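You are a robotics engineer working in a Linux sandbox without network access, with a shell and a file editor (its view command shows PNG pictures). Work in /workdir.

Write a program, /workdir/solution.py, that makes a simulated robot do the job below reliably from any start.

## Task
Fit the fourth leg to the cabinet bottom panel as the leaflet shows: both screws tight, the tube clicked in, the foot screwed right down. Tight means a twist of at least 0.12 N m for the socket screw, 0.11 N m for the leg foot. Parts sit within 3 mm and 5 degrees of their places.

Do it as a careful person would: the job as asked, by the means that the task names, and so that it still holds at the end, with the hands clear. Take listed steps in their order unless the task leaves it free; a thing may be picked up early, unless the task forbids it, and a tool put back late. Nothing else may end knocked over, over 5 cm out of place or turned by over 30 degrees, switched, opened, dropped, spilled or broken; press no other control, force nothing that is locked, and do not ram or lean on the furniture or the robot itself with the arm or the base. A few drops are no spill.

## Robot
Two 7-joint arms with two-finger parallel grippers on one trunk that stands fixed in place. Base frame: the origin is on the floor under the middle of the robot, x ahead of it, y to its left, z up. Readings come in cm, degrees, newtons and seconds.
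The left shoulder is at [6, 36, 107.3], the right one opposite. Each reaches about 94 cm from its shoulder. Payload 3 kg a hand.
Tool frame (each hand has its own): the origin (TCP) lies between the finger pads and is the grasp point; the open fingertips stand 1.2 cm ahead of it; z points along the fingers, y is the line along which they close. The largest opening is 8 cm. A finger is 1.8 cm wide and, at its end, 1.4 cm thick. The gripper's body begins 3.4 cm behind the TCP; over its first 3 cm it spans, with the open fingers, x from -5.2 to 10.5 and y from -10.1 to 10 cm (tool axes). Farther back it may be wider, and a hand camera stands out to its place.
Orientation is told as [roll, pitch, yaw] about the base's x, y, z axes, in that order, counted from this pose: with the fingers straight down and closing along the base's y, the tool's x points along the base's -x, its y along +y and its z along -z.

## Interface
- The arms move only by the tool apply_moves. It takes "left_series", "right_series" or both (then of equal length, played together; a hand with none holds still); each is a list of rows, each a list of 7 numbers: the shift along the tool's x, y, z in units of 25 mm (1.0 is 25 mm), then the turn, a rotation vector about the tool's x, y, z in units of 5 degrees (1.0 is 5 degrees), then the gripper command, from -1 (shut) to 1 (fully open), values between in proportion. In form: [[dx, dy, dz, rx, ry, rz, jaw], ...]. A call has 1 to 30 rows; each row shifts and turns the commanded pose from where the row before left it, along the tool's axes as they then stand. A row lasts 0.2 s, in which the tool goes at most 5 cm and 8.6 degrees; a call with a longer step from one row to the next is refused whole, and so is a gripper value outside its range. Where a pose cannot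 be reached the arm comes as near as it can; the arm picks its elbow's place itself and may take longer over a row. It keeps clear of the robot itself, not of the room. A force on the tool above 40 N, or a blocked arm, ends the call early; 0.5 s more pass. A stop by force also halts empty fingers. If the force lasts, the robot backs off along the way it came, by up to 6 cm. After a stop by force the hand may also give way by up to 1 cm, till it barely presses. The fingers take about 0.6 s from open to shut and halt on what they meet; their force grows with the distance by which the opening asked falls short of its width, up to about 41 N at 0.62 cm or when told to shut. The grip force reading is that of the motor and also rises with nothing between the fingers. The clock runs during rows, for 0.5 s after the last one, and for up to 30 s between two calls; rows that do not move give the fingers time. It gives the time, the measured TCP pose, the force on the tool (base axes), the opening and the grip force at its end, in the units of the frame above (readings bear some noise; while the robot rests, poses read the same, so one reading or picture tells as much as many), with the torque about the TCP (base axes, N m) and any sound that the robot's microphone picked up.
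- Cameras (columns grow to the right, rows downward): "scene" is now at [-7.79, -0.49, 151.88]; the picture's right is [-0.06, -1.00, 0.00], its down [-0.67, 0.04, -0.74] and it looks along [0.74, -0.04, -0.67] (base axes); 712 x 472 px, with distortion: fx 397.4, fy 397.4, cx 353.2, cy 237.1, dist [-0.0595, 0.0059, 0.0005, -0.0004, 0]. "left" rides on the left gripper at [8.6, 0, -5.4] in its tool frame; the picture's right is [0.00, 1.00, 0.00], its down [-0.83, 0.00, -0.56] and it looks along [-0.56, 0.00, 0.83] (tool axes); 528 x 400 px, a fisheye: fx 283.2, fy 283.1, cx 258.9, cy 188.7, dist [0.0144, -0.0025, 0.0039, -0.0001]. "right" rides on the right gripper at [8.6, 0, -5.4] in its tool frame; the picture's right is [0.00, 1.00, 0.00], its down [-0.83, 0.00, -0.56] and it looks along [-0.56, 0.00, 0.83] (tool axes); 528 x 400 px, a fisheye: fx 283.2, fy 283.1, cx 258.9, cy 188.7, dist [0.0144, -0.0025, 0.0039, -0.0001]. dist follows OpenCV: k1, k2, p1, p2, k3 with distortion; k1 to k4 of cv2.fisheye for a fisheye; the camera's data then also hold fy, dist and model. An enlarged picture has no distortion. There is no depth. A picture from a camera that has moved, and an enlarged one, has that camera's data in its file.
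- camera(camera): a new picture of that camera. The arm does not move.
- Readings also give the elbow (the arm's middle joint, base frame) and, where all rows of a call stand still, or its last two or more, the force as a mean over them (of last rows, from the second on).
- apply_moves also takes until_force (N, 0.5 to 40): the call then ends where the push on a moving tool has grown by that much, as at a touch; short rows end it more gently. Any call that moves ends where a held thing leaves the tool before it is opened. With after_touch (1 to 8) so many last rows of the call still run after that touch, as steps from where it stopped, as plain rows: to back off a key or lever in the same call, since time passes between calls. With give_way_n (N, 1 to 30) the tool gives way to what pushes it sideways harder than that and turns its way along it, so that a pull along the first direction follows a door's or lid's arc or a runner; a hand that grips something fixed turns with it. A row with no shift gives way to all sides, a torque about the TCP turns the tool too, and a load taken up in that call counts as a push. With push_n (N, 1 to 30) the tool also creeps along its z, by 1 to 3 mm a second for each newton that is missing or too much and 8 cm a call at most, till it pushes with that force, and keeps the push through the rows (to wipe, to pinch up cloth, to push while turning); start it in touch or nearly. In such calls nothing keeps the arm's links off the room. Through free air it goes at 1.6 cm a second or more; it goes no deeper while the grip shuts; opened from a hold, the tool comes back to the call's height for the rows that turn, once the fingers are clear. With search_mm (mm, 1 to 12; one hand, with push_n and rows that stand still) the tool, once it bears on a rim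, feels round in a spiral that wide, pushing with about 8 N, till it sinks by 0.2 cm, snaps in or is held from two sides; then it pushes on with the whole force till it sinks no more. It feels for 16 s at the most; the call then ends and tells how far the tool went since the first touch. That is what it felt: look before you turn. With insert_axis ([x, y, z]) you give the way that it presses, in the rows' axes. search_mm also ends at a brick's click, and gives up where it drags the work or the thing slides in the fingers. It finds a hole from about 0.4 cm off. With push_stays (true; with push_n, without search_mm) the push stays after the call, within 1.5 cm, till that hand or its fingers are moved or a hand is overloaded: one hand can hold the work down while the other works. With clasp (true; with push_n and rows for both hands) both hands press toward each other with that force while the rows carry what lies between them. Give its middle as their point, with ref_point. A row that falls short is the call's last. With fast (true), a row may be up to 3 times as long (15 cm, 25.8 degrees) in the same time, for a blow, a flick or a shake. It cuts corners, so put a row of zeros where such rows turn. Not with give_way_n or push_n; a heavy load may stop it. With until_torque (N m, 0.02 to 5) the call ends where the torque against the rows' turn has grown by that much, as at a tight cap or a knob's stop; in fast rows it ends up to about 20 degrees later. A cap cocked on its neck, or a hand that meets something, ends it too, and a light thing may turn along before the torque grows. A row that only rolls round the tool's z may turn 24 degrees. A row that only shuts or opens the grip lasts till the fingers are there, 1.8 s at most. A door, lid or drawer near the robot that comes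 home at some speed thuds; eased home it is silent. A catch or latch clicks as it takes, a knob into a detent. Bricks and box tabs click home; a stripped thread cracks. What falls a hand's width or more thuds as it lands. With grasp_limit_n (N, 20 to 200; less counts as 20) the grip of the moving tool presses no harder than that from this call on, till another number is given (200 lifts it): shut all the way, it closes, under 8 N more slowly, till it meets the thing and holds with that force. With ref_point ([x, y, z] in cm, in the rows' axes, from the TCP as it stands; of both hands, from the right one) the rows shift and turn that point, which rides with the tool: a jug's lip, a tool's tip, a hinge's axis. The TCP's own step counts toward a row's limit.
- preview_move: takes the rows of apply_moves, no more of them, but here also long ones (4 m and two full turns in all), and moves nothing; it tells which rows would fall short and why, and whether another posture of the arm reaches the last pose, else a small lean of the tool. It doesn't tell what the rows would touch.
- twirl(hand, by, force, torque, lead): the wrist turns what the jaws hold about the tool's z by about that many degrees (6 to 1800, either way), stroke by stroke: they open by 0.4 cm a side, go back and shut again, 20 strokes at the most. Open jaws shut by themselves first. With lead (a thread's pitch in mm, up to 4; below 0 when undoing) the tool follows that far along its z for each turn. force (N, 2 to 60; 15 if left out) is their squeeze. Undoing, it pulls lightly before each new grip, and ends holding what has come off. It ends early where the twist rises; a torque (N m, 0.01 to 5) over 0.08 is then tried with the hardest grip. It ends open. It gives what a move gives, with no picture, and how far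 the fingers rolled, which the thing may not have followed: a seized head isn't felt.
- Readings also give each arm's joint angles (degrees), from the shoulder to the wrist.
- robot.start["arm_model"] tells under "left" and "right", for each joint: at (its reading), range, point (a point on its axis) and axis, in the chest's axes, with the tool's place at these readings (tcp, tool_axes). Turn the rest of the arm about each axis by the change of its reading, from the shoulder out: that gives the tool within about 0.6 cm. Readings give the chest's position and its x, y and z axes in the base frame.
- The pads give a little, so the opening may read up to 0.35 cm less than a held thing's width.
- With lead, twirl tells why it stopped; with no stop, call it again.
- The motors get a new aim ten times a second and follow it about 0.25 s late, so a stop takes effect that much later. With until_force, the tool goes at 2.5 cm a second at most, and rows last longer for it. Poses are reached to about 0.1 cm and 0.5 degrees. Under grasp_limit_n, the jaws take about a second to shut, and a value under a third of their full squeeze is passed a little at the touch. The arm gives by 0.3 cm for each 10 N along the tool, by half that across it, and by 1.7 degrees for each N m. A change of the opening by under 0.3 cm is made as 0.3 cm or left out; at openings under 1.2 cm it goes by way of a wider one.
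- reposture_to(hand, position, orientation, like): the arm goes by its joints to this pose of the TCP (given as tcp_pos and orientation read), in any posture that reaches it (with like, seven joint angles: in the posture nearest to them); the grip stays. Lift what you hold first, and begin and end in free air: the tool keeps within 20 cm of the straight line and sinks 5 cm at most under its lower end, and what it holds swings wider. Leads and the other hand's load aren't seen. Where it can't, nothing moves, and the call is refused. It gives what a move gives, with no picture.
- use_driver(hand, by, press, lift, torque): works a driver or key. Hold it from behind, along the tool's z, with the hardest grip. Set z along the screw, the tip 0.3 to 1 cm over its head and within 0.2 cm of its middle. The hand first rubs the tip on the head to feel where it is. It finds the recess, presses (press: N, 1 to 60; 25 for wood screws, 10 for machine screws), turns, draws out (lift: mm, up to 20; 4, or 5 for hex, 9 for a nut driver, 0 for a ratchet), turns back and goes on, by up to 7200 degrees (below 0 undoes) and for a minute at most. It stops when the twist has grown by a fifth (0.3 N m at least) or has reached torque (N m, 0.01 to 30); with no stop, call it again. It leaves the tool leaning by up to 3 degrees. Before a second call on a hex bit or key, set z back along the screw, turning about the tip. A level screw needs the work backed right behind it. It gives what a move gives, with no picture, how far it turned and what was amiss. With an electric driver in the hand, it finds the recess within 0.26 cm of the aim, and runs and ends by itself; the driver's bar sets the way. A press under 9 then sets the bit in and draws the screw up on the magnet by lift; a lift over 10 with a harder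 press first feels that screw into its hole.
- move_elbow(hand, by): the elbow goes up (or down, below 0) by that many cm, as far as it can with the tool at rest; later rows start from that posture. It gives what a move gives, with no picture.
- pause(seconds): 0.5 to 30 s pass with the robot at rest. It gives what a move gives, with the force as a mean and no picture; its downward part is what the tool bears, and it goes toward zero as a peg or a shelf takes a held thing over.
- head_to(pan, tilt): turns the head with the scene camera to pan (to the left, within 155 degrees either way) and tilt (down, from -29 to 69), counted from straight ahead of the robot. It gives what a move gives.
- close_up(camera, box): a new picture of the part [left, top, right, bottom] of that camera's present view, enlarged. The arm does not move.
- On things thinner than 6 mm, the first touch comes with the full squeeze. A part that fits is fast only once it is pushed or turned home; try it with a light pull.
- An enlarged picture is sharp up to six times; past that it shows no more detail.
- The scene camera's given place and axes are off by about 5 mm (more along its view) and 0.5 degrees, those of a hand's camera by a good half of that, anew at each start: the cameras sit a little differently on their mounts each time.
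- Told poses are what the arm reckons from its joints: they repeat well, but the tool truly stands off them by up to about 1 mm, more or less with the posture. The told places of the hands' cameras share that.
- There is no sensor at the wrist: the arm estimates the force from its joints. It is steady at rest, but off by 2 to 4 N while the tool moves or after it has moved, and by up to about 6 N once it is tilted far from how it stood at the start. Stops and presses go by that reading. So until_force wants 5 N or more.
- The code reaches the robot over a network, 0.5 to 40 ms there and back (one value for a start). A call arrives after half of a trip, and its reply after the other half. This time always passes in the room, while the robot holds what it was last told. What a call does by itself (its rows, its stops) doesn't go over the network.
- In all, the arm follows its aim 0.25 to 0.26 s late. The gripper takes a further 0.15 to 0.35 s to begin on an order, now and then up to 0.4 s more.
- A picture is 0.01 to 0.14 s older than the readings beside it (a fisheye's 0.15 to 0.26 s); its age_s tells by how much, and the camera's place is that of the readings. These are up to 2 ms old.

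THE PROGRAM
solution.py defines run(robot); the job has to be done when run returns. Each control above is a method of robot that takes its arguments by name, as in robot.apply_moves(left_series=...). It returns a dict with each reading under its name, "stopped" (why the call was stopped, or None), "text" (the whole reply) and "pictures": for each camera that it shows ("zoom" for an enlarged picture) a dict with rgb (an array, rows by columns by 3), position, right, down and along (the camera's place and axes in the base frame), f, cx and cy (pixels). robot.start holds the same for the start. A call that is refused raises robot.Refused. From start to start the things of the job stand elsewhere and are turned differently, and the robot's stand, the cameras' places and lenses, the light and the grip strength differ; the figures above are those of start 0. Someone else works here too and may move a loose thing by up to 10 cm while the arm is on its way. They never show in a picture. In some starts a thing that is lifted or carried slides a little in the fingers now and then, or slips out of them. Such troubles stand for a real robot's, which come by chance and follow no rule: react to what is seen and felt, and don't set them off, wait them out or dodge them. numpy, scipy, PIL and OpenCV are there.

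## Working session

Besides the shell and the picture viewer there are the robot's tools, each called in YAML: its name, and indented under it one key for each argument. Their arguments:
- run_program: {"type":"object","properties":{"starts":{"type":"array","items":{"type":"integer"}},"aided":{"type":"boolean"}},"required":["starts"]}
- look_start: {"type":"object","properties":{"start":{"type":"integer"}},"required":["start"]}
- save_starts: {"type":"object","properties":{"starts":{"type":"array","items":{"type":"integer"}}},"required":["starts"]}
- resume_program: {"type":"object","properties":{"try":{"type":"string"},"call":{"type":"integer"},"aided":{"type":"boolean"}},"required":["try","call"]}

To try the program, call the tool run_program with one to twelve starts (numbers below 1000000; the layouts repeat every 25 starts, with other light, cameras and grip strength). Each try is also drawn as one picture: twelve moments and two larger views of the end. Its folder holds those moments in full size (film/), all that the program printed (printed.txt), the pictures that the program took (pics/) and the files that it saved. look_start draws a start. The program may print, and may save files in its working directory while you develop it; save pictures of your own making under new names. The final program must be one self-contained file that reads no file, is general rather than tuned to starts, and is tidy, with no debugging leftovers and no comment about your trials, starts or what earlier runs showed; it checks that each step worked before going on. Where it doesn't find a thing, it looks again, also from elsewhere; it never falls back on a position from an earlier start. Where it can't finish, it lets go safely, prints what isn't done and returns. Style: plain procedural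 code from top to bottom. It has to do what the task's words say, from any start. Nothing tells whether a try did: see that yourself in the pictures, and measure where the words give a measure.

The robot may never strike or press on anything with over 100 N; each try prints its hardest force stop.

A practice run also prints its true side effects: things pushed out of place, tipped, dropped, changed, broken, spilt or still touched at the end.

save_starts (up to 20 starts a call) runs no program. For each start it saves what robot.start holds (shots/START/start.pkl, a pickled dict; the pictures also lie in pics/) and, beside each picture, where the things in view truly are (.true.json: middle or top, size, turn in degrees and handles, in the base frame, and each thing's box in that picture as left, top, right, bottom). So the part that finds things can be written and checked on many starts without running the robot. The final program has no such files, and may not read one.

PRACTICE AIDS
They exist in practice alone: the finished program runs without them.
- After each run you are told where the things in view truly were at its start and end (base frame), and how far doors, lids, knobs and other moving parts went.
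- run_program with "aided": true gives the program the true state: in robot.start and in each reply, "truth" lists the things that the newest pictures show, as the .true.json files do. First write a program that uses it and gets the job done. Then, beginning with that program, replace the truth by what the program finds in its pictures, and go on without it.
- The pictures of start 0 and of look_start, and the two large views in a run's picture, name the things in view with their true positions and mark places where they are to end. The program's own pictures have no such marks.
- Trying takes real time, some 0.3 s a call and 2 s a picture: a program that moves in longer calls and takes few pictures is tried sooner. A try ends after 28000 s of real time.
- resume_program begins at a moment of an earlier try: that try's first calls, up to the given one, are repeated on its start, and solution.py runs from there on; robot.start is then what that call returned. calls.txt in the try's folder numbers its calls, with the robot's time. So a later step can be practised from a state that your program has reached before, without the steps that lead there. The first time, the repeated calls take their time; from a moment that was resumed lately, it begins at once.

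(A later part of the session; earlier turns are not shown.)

run_program:
  starts: [1036,1037,1038,1039,1040,1041,1042,1043,1044,1045,1046,1047]

```text
start 1036: the program ran to its end; ended at 705 s after 430 calls; force stops 0; side effects: none; picture: runs/081_start1036/film.png
truly, at the start (base frame, cm): cabinet bottom panel middle [82.2, 23.7, 80.1], turned -85.0 degrees; leg socket middle [68.2, -12.5, 77.8], turned -102.0 degrees; socket screw middle [79.9, -6.5, 77.2], turned 72.0 degrees; socket screw middle [78.4, -11.2, 77.2], turned 72.0 degrees; leg tube middle [83.0, -27.2, 75.7], turned -94.0 degrees; leg foot middle [71.6, -29.4, 75.8], turned -23.0 degrees; cross screwdriver middle [61.6, 26.5, 75.5], turned -95.0 degrees; leg parts block middle [67.0, -18.3, 75.5], turned -102.0 degrees; electric cross screwdriver middle [89.4, -14.0, 89.9], turned -90.0 degrees; screw block middle [79.1, -8.9, 75.5], turned -108.0 degrees; way bar (green end pushed in: it drives in; red: o middle [88.9, -14.0, 84.8], slid to 0.5 (shut -0.5, open 0.5)
truly, at the end (base frame, cm): cabinet bottom panel middle [82.2, 23.7, 80.1], turned -85.0 degrees; leg socket middle [74.3, 11.0, 76.7], turned -86.0 degrees; socket screw middle [74.6, 7.7, 75.7], turned 111.0 degrees; socket screw middle [74.0, 14.2, 75.7], turned 121.0 degrees; leg tube middle [74.3, 11.0, 80.2], turned -106.0 degrees; leg foot middle [74.3, 11.0, 84.2], turned -16.0 degrees
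truly, parts that move: way bar (green end pushed in: it drives in; red: o slides from -5 (shut) to 5 (open) mm: 5 at the start, 5 to 5 on the way, 5 at the end; electric cross screwdriver shaft turns from 0 (shut) to 360 (open) degrees: 0 at the start, -5131.6 to 0 on the way, -5131.6 at the end
Trouble: the left hand did not get hold of the foot
The leg is fitted.

start 1037: the program ran to its end; ended at 631 s after 387 calls; force stops 0; side effects: none; picture: runs/081_start1037/film.png
truly, at the start (base frame, cm): cabinet bottom panel middle [83.4, 22.9, 80.1], turned -99.0 degrees; leg socket middle [64.2, -12.8, 77.8], turned -102.0 degrees; socket screw middle [78.2, -3.7, 77.2], turned 77.0 degrees; socket screw middle [77.0, -8.6, 77.2], turned 77.0 degrees; leg tube middle [79.5, -18.9, 75.7], turned 38.0 degrees; leg foot middle [75.4, -27.3, 76.0], turned -168.0 degrees; leg parts block middle [62.9, -18.6, 75.5], turned -102.0 degrees; electric cross screwdriver middle [89.4, -14.0, 89.9], turned -90.0 degrees; screw block middle [77.6, -6.1, 75.5], turned -103.0 degrees; way bar (green end pushed in: it drives in; red: o middle [88.9, -14.0, 84.8], slid to 0.5 (shut -0.5, open 0.5); cross screwdriver middle [60.8, 31.8, 75.5], turned -80.0 degrees; electric cross screwdriver shaft middle [89.5, -14.0, 79.5], turned to 0.0 degrees (shut 0.0, open 360.0); tool block middle [89.5, -14.0, 77.5], turned -90.0 degrees
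truly, at the end (base frame, cm): cabinet bottom panel middle [83.5, 22.9, 80.1], turned -99.0 degrees; leg socket middle [72.8, 12.4, 76.7], turned -99.0 degrees; leg tube middle [72.8, 12.4, 80.2], turned -138.0 degrees; leg foot middle [72.8, 12.4, 84.2], turned -172.0 degrees; cross screwdriver middle [60.8, 31.8, 75.5], turned -80.0 degrees
truly, parts that move: way bar (green end pushed in: it drives in; red: o slides from -5 (shut) to 5 (open) mm: 5 at the start, 5 to 5 on the way, 5 at the end; electric cross screwdriver shaft turns from 0 (shut) to 360 (open) degrees: 0 at the start, -5106.2 to 0 on the way, -5106.2 at the end
Trouble: the tube has been moved
The leg is fitted.

start 1038: the program ran to its end; ended at 609 s after 373 calls; force stops 0; side effects: none; picture: runs/081_start1038/film.png
truly, at the start (base frame, cm): cabinet bottom panel middle [83.9, 24.2, 80.1], turned -80.0 degrees; leg socket middle [64.3, -4.6, 77.8], turned -100.0 degrees; socket screw middle [76.7, -1.3, 77.2], turned 78.0 degrees; socket screw middle [75.6, -6.2, 77.2], turned 78.0 degrees; leg tube middle [79.1, -28.4, 75.7], turned 25.0 degrees; leg foot middle [58.0, -13.0, 76.1], turned -63.0 degrees; leg parts block middle [63.2, -10.5, 75.5], turned -100.0 degrees; electric cross screwdriver middle [89.4, -14.0, 89.9], turned -90.0 degrees; way bar (green end pushed in: it drives in; red: o middle [88.9, -14.0, 84.8], slid to 0.5 (shut -0.5, open 0.5); cross screwdriver middle [62.1, 19.7, 75.5], turned -94.0 degrees; screw block middle [76.1, -3.7, 75.5], turned -102.0 degrees; electric cross screwdriver shaft middle [89.5, -14.0, 79.5], turned to 0.0 degrees (shut 0.0, open 360.0); tool block middle [89.5, -14.0, 77.5], turned -90.0 degrees
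truly, at the end (base frame, cm): cabinet bottom panel middle [83.8, 24.2, 80.1], turned -80.0 degrees; leg socket middle [77.1, 10.8, 76.7], turned -80.0 degrees; socket screw middle [77.7, 7.6, 75.7], turned -179.0 degrees; socket screw middle [76.5, 14.1, 75.7], turned 160.0 degrees; leg tube middle [77.1, 10.8, 80.2], turned -129.0 degrees; leg foot middle [77.1, 10.8, 84.2], turned -4.0 degrees
truly, parts that move: way bar (green end pushed in: it drives in; red: o slides from -5 (shut) to 5 (open) mm: 5 at the start, 5 to 5 on the way, 5 at the end; electric cross screwdriver shaft turns from 0 (shut) to 360 (open) degrees: 0 at the start, -5113.2 to 0 on the way, -5113.2 at the end
The leg is fitted.

start 1039: the program ran to its end; ended at 1152 s after 804 calls; force stops 0; side effects: none; picture: runs/081_start1039/film.png
truly, at the start (base frame, cm): cabinet bottom panel middle [83.7, 18.3, 80.1], turned -86.0 degrees; leg socket middle [62.0, -12.5, 77.8], turned -69.0 degrees; socket screw middle [78.3, -7.1, 77.2], turned 81.0 degrees; socket screw middle [77.4, -12.0, 77.2], turned 81.0 degrees; leg tube middle [76.6, -23.5, 75.7], turned -143.0 degrees; leg foot middle [64.1, -32.0, 76.0], turned 17.0 degrees; leg parts block middle [64.1, -18.1, 75.5], turned -69.0 degrees; cross screwdriver middle [60.9, 20.4, 75.5], turned -86.0 degrees; electric cross screwdriver middle [89.4, -14.0, 89.9], turned -90.0 degrees; screw block middle [77.9, -9.5, 75.5], turned -99.0 degrees; way bar (green end pushed in: it drives in; red: o middle [88.9, -14.0, 84.8], slid to 0.5 (shut -0.5, open 0.5)
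truly, at the end (base frame, cm): cabinet bottom panel middle [83.1, 18.2, 80.1], turned -86.0 degrees; leg socket middle [74.8, 5.7, 76.7], turned 95.0 degrees; socket screw middle [75.1, 2.4, 75.7], turned 71.0 degrees; socket screw middle [74.6, 9.0, 75.7], turned 150.0 degrees; leg tube middle [74.8, 5.7, 80.2], turned -85.0 degrees; leg foot middle [74.8, 5.7, 84.2], turned 11.0 degrees
truly, parts that move: way bar (green end pushed in: it drives in; red: o slides from -5 (shut) to 5 (open) mm: 5 at the start, 5 to 5 on the way, 5 at the end; electric cross screwdriver shaft turns from 0 (shut) to 360 (open) degrees: 0 at the start, -5213.4 to 0 on the way, -5213.4 at the end
Trouble: the left hand did not get hold of the screw
Trouble: the second screw does not stand in its hole
Trouble: the screw slipped out of the left hand
Trouble: the screw block slipped out of the right hand
Trouble: the driver slipped out of the right hand
Trouble: no hand can move the driver
Trouble: no hand can move the driver
Trouble: no hand can move the driver
Trouble: no hand can move the driver
Trouble: the foot slipped out of the right hand
Not done: put the driver back

start 1040: the program ran to its end; ended at 724 s after 455 calls; force stops 0; side effects: none; picture: runs/081_start1040/film.png
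truly, at the start (base frame, cm): cabinet bottom panel middle [82.0, 24.9, 80.1], turned 91.0 degrees; leg socket middle [68.9, -6.3, 77.8], turned -94.0 degrees; socket screw middle [79.7, -2.5, 77.2], turned 78.0 degrees; socket screw middle [78.7, -7.4, 77.2], turned 78.0 degrees; leg tube middle [80.7, -15.9, 77.7], turned 59.0 degrees; leg foot middle [72.9, -19.9, 75.8], turned -156.0 degrees; cross screwdriver middle [59.1, 30.1, 75.5], turned -92.0 degrees
truly, at the end (base frame, cm): cabinet bottom panel middle [83.4, 24.3, 80.1], turned 90.0 degrees; leg socket middle [92.5, 36.3, 76.7], turned -90.0 degrees; socket screw middle [92.5, 39.6, 75.7], turned 179.0 degrees; socket screw middle [92.5, 33.0, 75.7], turned 149.0 degrees; leg tube middle [92.5, 36.3, 80.2], turned 19.0 degrees; leg foot middle [92.5, 36.3, 84.2], turned -122.0 degrees; cross screwdriver middle [59.4, 30.4, 75.5], turned -92.0 degrees
truly, parts that move: way bar (green end pushed in: it drives in; red: o slides from -5 (shut) to 5 (open) mm: 5 at the start, 5 to 5 on the way, 5 at the end; electric cross screwdriver shaft turns from 0 (shut) to 360 (open) degrees: 0 at the start, -5101.9 to 0 on the way, -5101.9 at the end
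The leg is fitted.

start 1041: the program ran to its end; ended at 813 s after 506 calls; force stops 0; side effects: none; picture: runs/081_start1041/film.png
truly, at the start (base frame, cm): cabinet bottom panel middle [84.4, 19.3, 80.1], turned 99.0 degrees; leg socket middle [64.8, -12.2, 77.8], turned -100.0 degrees; socket screw middle [80.6, -7.3, 77.2], turned 116.0 degrees; socket screw middle [82.8, -11.8, 77.2], turned 116.0 degrees; leg tube middle [80.5, -41.6, 75.7], turned 145.0 degrees; leg foot middle [69.4, -42.4, 76.0], turned 93.0 degrees; leg parts block middle [63.7, -18.1, 75.5], turned -100.0 degrees; electric cross screwdriver middle [89.4, -24.0, 89.9], turned -90.0 degrees; cross screwdriver middle [61.8, 9.4, 75.5], turned -91.0 degrees; way bar (green end pushed in: it drives in; red: o middle [88.9, -24.0, 84.8], slid to 0.5 (shut -0.5, open 0.5); screw block middle [81.7, -9.6, 75.5], turned -64.0 degrees; electric cross screwdriver shaft middle [89.5, -24.0, 79.5], turned to 0.0 degrees (shut 0.0, open 360.0); tool block middle [89.5, -24.0, 77.5], turned -90.0 degrees
truly, at the end (base frame, cm): cabinet bottom panel middle [84.9, 19.8, 80.1], turned 101.0 degrees; leg socket middle [91.4, 33.3, 76.7], turned -80.0 degrees; socket screw middle [92.0, 30.1, 75.7], turned -132.0 degrees; leg tube middle [91.4, 33.3, 80.2], turned -77.0 degrees; leg foot middle [91.4, 33.3, 84.2], turned 88.0 degrees
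truly, parts that move: way bar (green end pushed in: it drives in; red: o slides from -5 (shut) to 5 (open) mm: 5 at the start, 5 to 5 on the way, 5 at the end; electric cross screwdriver shaft turns from 0 (shut) to 360 (open) degrees: 0 at the start, -4832.2 to 0 on the way, -4832.2 at the end
Trouble: the screwdriver slipped out of the right hand
Trouble: the tube has been moved
Trouble: the screwdriver slipped out of the right hand
The leg is fitted.

start 1042: the program ran to its end; ended at 877 s after 522 calls; force stops 0; side effects: none; picture: runs/081_start1042/film.png
truly, at the start (base frame, cm): cabinet bottom panel middle [82.1, 17.4, 80.1], turned -97.0 degrees; leg socket middle [67.6, -19.6, 77.8], turned -103.0 degrees; socket screw middle [79.5, -11.2, 77.2], turned 100.0 degrees; socket screw middle [80.4, -16.2, 77.2], turned 100.0 degrees; leg tube middle [82.6, -31.2, 75.7], turned 169.0 degrees; leg foot middle [64.7, -39.2, 75.8], turned 25.0 degrees; cross screwdriver middle [61.6, 22.0, 75.5], turned -96.0 degrees; leg parts block middle [66.2, -25.5, 75.5], turned -103.0 degrees; electric cross screwdriver middle [89.4, -19.0, 89.9], turned -90.0 degrees; way bar (green end pushed in: it drives in; red: o middle [88.9, -19.0, 84.8], slid to 0.5 (shut -0.5, open 0.5); screw block middle [79.9, -13.7, 75.5], turned -80.0 degrees; electric cross screwdriver shaft middle [89.5, -19.0, 79.5], turned to 0.0 degrees (shut 0.0, open 360.0); tool block middle [89.5, -19.0, 77.5], turned -90.0 degrees
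truly, at the end (base frame, cm): cabinet bottom panel middle [82.1, 17.4, 80.1], turned -97.0 degrees; leg socket middle [71.8, 6.5, 76.7], turned -97.0 degrees; socket screw middle [71.4, 3.3, 75.7], turned 169.0 degrees; socket screw middle [72.2, 9.8, 75.7], turned -180.0 degrees; leg tube middle [71.8, 6.5, 80.2], turned -89.0 degrees; leg foot middle [71.8, 6.5, 84.2], turned 47.0 degrees
truly, parts that move: way bar (green end pushed in: it drives in; red: o slides from -5 (shut) to 5 (open) mm: 5 at the start, 5 to 5 on the way, 5 at the end; electric cross screwdriver shaft turns from 0 (shut) to 360 (open) degrees: 0 at the start, -20863.4 to 0 on the way, -20863.4 at the end
Trouble: the first screw was not driven home: shut, and nothing is held
Trouble: the driver does not go into its block
Trouble: the driver does not go into its block
Trouble: the driver does not go into its block
Trouble: the driver does not go into its block
Trouble: the foot slipped out of the left hand
Not done: put the driver back

start 1043: the program ran to its end; ended at 643 s after 386 calls; force stops 0; side effects: none; picture: runs/081_start1043/film.png
truly, at the start (base frame, cm): cabinet bottom panel middle [84.0, 18.5, 80.1], turned -100.0 degrees; leg socket middle [62.2, -9.7, 77.8], turned -80.0 degrees; socket screw middle [74.6, -6.6, 77.2], turned 91.0 degrees; socket screw middle [74.7, -11.6, 77.2], turned 91.0 degrees; leg tube middle [72.5, -26.3, 75.7], turned -129.0 degrees; leg foot middle [66.2, -29.1, 76.0], turned 83.0 degrees; leg parts block middle [63.2, -15.6, 75.5], turned -80.0 degrees; cross screwdriver middle [60.3, 20.6, 75.5], turned -87.0 degrees; electric cross screwdriver middle [89.4, -19.0, 89.9], turned -90.0 degrees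; screw block middle [74.6, -9.1, 75.5], turned -89.0 degrees; way bar (green end pushed in: it drives in; red: o middle [88.9, -19.0, 84.8], slid to 0.5 (shut -0.5, open 0.5); electric cross screwdriver shaft middle [89.5, -19.0, 79.5], turned to 0.0 degrees (shut 0.0, open 360.0); tool block middle [89.5, -19.0, 77.5], turned -90.0 degrees
truly, at the end (base frame, cm): cabinet bottom panel middle [84.0, 18.5, 80.1], turned -100.0 degrees; leg socket middle [73.1, 8.2, 76.7], turned -100.0 degrees; socket screw middle [72.5, 5.0, 75.7], turned 138.0 degrees; socket screw middle [73.6, 11.5, 75.7], turned 139.0 degrees; leg tube middle [73.1, 8.2, 80.2], turned -60.0 degrees; leg foot middle [73.1, 8.2, 84.2], turned 124.0 degrees
truly, parts that move: way bar (green end pushed in: it drives in; red: o slides from -5 (shut) to 5 (open) mm: 5 at the start, 5 to 5 on the way, 5 at the end; electric cross screwdriver shaft turns from 0 (shut) to 360 (open) degrees: 0 at the start, -5150 to 0 on the way, -5150 at the end
The leg is fitted.

start 1044: the program ran to its end; ended at 742 s after 497 calls; force stops 0; side effects: lg tube on the floor; picture: runs/081_start1044/film.png
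truly, at the start (base frame, cm): cabinet bottom panel middle [83.3, 22.7, 80.1], turned 81.0 degrees; leg socket middle [69.0, -11.0, 77.8], turned -90.0 degrees; socket screw middle [78.2, -3.1, 77.2], turned 83.0 degrees; socket screw middle [77.6, -8.0, 77.2], turned 83.0 degrees; leg tube middle [79.9, -16.0, 75.7], turned -30.0 degrees; leg foot middle [61.0, -28.4, 76.0], turned -122.0 degrees; cross screwdriver middle [62.3, 36.3, 75.5], turned -92.0 degrees; leg parts block middle [69.0, -17.0, 75.5], turned -90.0 degrees; electric cross screwdriver middle [89.4, -14.0, 89.9], turned -90.0 degrees; way bar (green end pushed in: it drives in; red: o middle [88.9, -14.0, 84.8], slid to 0.5 (shut -0.5, open 0.5); screw block middle [77.9, -5.6, 75.5], turned -97.0 degrees
truly, at the end (base frame, cm): cabinet bottom panel middle [82.9, 22.2, 80.1], turned 80.0 degrees; leg socket middle [93.9, 32.4, 76.7], turned -100.0 degrees; socket screw middle [94.4, 35.7, 75.7], turned 68.0 degrees; socket screw middle [93.3, 29.2, 75.7], turned 141.0 degrees; leg tube middle [118.5, 46.9, 1.7], turned -119.0 degrees; leg foot middle [61.0, -28.4, 76.0], turned -122.0 degrees; cross screwdriver middle [62.0, 35.9, 75.5], turned -92.0 degrees
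truly, parts that move: way bar (green end pushed in: it drives in; red: o slides from -5 (shut) to 5 (open) mm: 5 at the start, 5 to 5 on the way, 5 at the end; electric cross screwdriver shaft turns from 0 (shut) to 360 (open) degrees: 0 at the start, -5204.1 to 0 on the way, -5204.1 at the end
Trouble: the tube slipped out of the left hand
Trouble: the tube is not where it was
Trouble: the tube is not where it was
Trouble: the tube is not where it was
Trouble: the tube has been moved
Trouble: the tube is not where it was
Not done: click the tube in; stand the foot on its thread; screw the foot down

start 1045: the program ran to its end; ended at 643 s after 405 calls; force stops 0; side effects: none; picture: runs/081_start1045/film.png
truly, at the start (base frame, cm): cabinet bottom panel middle [83.9, 28.4, 80.1], turned -93.0 degrees; leg socket middle [65.1, -3.1, 77.8], turned -94.0 degrees; socket screw middle [78.5, 3.8, 77.2], turned 86.0 degrees; socket screw middle [78.2, -1.2, 77.2], turned 86.0 degrees; leg tube middle [79.5, -10.3, 75.7], turned 23.0 degrees; leg foot middle [58.3, -21.0, 75.8], turned 85.0 degrees; cross screwdriver middle [60.4, 33.1, 75.5], turned -90.0 degrees
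truly, at the end (base frame, cm): cabinet bottom panel middle [84.0, 28.4, 80.1], turned -93.0 degrees; leg socket middle [74.4, 16.9, 76.7], turned -93.0 degrees; socket screw middle [74.2, 13.6, 75.7], turned 162.0 degrees; leg tube middle [74.4, 16.9, 80.2], turned -134.0 degrees; leg foot middle [74.4, 16.9, 84.2], turned 68.0 degrees; cross screwdriver middle [60.4, 33.1, 75.5], turned -90.0 degrees
truly, parts that move: way bar (green end pushed in: it drives in; red: o slides from -5 (shut) to 5 (open) mm: 5 at the start, 5 to 5 on the way, 5 at the end; electric cross screwdriver shaft turns from 0 (shut) to 360 (open) degrees: 0 at the start, -4774.7 to 0 on the way, -4774.7 at the end
Trouble: the foot slipped out of the left hand
The leg is fitted.

start 1046: the program ran to its end; ended at 648 s after 375 calls; force stops 0; side effects: none; picture: runs/081_start1046/film.png
truly, at the start (base frame, cm): cabinet bottom panel middle [84.1, 30.2, 80.1], turned -89.0 degrees; leg socket middle [67.9, -5.7, 77.8], turned -87.0 degrees; socket screw middle [81.1, 6.1, 77.2], turned 70.0 degrees; socket screw middle [79.4, 1.4, 77.2], turned 70.0 degrees; leg tube middle [80.1, -15.7, 75.7], turned -63.0 degrees; leg foot middle [62.0, -18.1, 75.9], turned -64.0 degrees; leg parts block middle [68.2, -11.7, 75.5], turned -87.0 degrees; cross screwdriver middle [62.9, 41.1, 75.5], turned -100.0 degrees; electric cross screwdriver middle [89.4, -9.0, 89.9], turned -90.0 degrees; way bar (green end pushed in: it drives in; red: o middle [88.9, -9.0, 84.8], slid to 0.5 (shut -0.5, open 0.5); screw block middle [80.2, 3.7, 75.5], turned -110.0 degrees; electric cross screwdriver shaft middle [89.5, -9.0, 79.5], turned to 0.0 degrees (shut 0.0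, open 360.0); tool block middle [89.5, -9.0, 77.5], turned -90.0 degrees
truly, at the end (base frame, cm): cabinet bottom panel middle [84.1, 30.2, 80.1], turned -89.0 degrees; leg socket middle [75.2, 18.1, 76.7], turned -89.0 degrees; socket screw middle [75.2, 14.8, 75.7], turned 150.0 degrees; socket screw middle [75.1, 21.4, 75.7], turned 123.0 degrees; leg tube middle [75.2, 18.1, 80.2], turned -66.0 degrees; leg foot middle [75.2, 18.1, 84.2], turned -23.0 degrees; cross screwdriver middle [62.9, 41.1, 75.5], turned -100.0 degrees
truly, parts that move: way bar (green end pushed in: it drives in; red: o slides from -5 (shut) to 5 (open) mm: 5 at the start, 5 to 5 on the way, 5 at the end; electric cross screwdriver shaft turns from 0 (shut) to 360 (open) degrees: 0 at the start, -4835.1 to 0 on the way, -4835.1 at the end
The leg is fitted.

start 1047: the program ran to its end; ended at 811 s after 489 calls; force stops 1, the hardest at 40 N; side effects: none; picture: runs/081_start1047/film.png
truly, at the start (base frame, cm): cabinet bottom panel middle [83.5, 24.1, 80.1], turned -95.0 degrees; leg socket middle [70.0, -8.4, 77.8], turned -95.0 degrees; socket screw middle [78.3, -11.4, 77.2], turned 87.0 degrees; socket screw middle [78.1, -16.4, 77.2], turned 87.0 degrees; leg tube middle [77.2, -32.1, 75.7], turned -21.0 degrees; leg foot middle [60.1, -21.8, 76.0], turned -133.0 degrees; leg parts block middle [69.6, -14.4, 75.5], turned -95.0 degrees; cross screwdriver middle [60.5, 27.8, 75.5], turned -98.0 degrees; electric cross screwdriver middle [89.4, -14.0, 89.9], turned -90.0 degrees; screw block middle [78.2, -13.9, 75.5], turned -93.0 degrees; way bar (green end pushed in: it drives in; red: o middle [88.9, -14.0, 84.8], slid to 0.5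 (shut -0.5, open 0.5); electric cross screwdriver shaft middle [89.5, -14.0, 79.5], turned to 0.0 degrees (shut 0.0, open 360.0); tool block middle [89.5, -14.0, 77.5], turned -90.0 degrees
truly, at the end (base frame, cm): cabinet bottom panel middle [83.5, 24.1, 80.1], turned -95.0 degrees; leg socket middle [73.4, 13.0, 76.7], turned -95.0 degrees; socket screw middle [73.1, 9.7, 75.7], turned 44.0 degrees; socket screw middle [73.7, 16.3, 75.7], turned 152.0 degrees; leg tube middle [73.4, 13.0, 80.2], turned -70.0 degrees; leg foot middle [73.4, 13.0, 84.2], turned -149.0 degrees; cross screwdriver middle [60.5, 27.8, 75.5], turned -98.0 degrees
truly, parts that move: way bar (green end pushed in: it drives in; red: o slides from -5 (shut) to 5 (open) mm: 5 at the start, 5 to 5 on the way, 5 at the end; electric cross screwdriver shaft turns from 0 (shut) to 360 (open) degrees: 0 at the start, -5215.5 to 0 on the way, -5215.5 at the end
Trouble: the screw block slipped out of the right hand
Trouble: the first screw was not driven home: the force on the tool passed its limit at 40 N (the readings are from after the stop); the commanded pose is now the measured one
The leg is fitted.
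```

```bash
cd /workdir && ls runs/081_start1042 runs/081_start1042/film | head -40; grep -n "BIT\b" solution.py | head -20; wc -l runs/081_start1042/calls.txt; cat dev/lg.sh
```

```text
runs/081_start1042:
calls.txt
film
film.png
pics
printed.txt
solution.py

runs/081_start1042/film:
00_0s.png
01_34s.png
02_57s.png
03_95s.png
04_133s.png
05_169s.png
06_241s.png
07_304s.png
08_470s.png
09_656s.png
10_776s.png
11_877s.png
156:BIT = [rod('any', 0.55, 0.8, 2.5), rod('any', 0.65, 2.5, 4.0)]
157:BIT[0]['outline'] = np.vstack([BIT[0]['outline'], (0, 0, 0)])
478:    points, normals = rim_points(view, BIT, pose)
522 runs/081_start1042/calls.txt
#!/bin/bash
# lg.sh run [from call] [to call] : compact log
awk -v a=${2:-0} -v b=${3:-99999} '{ if ($1 ~ /^[0-9]+$/) n=$1; if (n>=a && n<=b) print }' $1/log.txt | grep -v "settle>move" | sed -e 's/the commanded pose.*//; s/stopped in row/row/; s/ (\(left\|right\) hand)//; s/the force on the tool changed by as much as was asked/TOUCH/; s/  */ /g; s/\([0-9]\) t\([0-9]*\) [a-z_>]*>\([a-z_]*>[a-z_]*>[a-z_]*\)/\1 t\2 \3/' | cut -c1-${W:-170}
```

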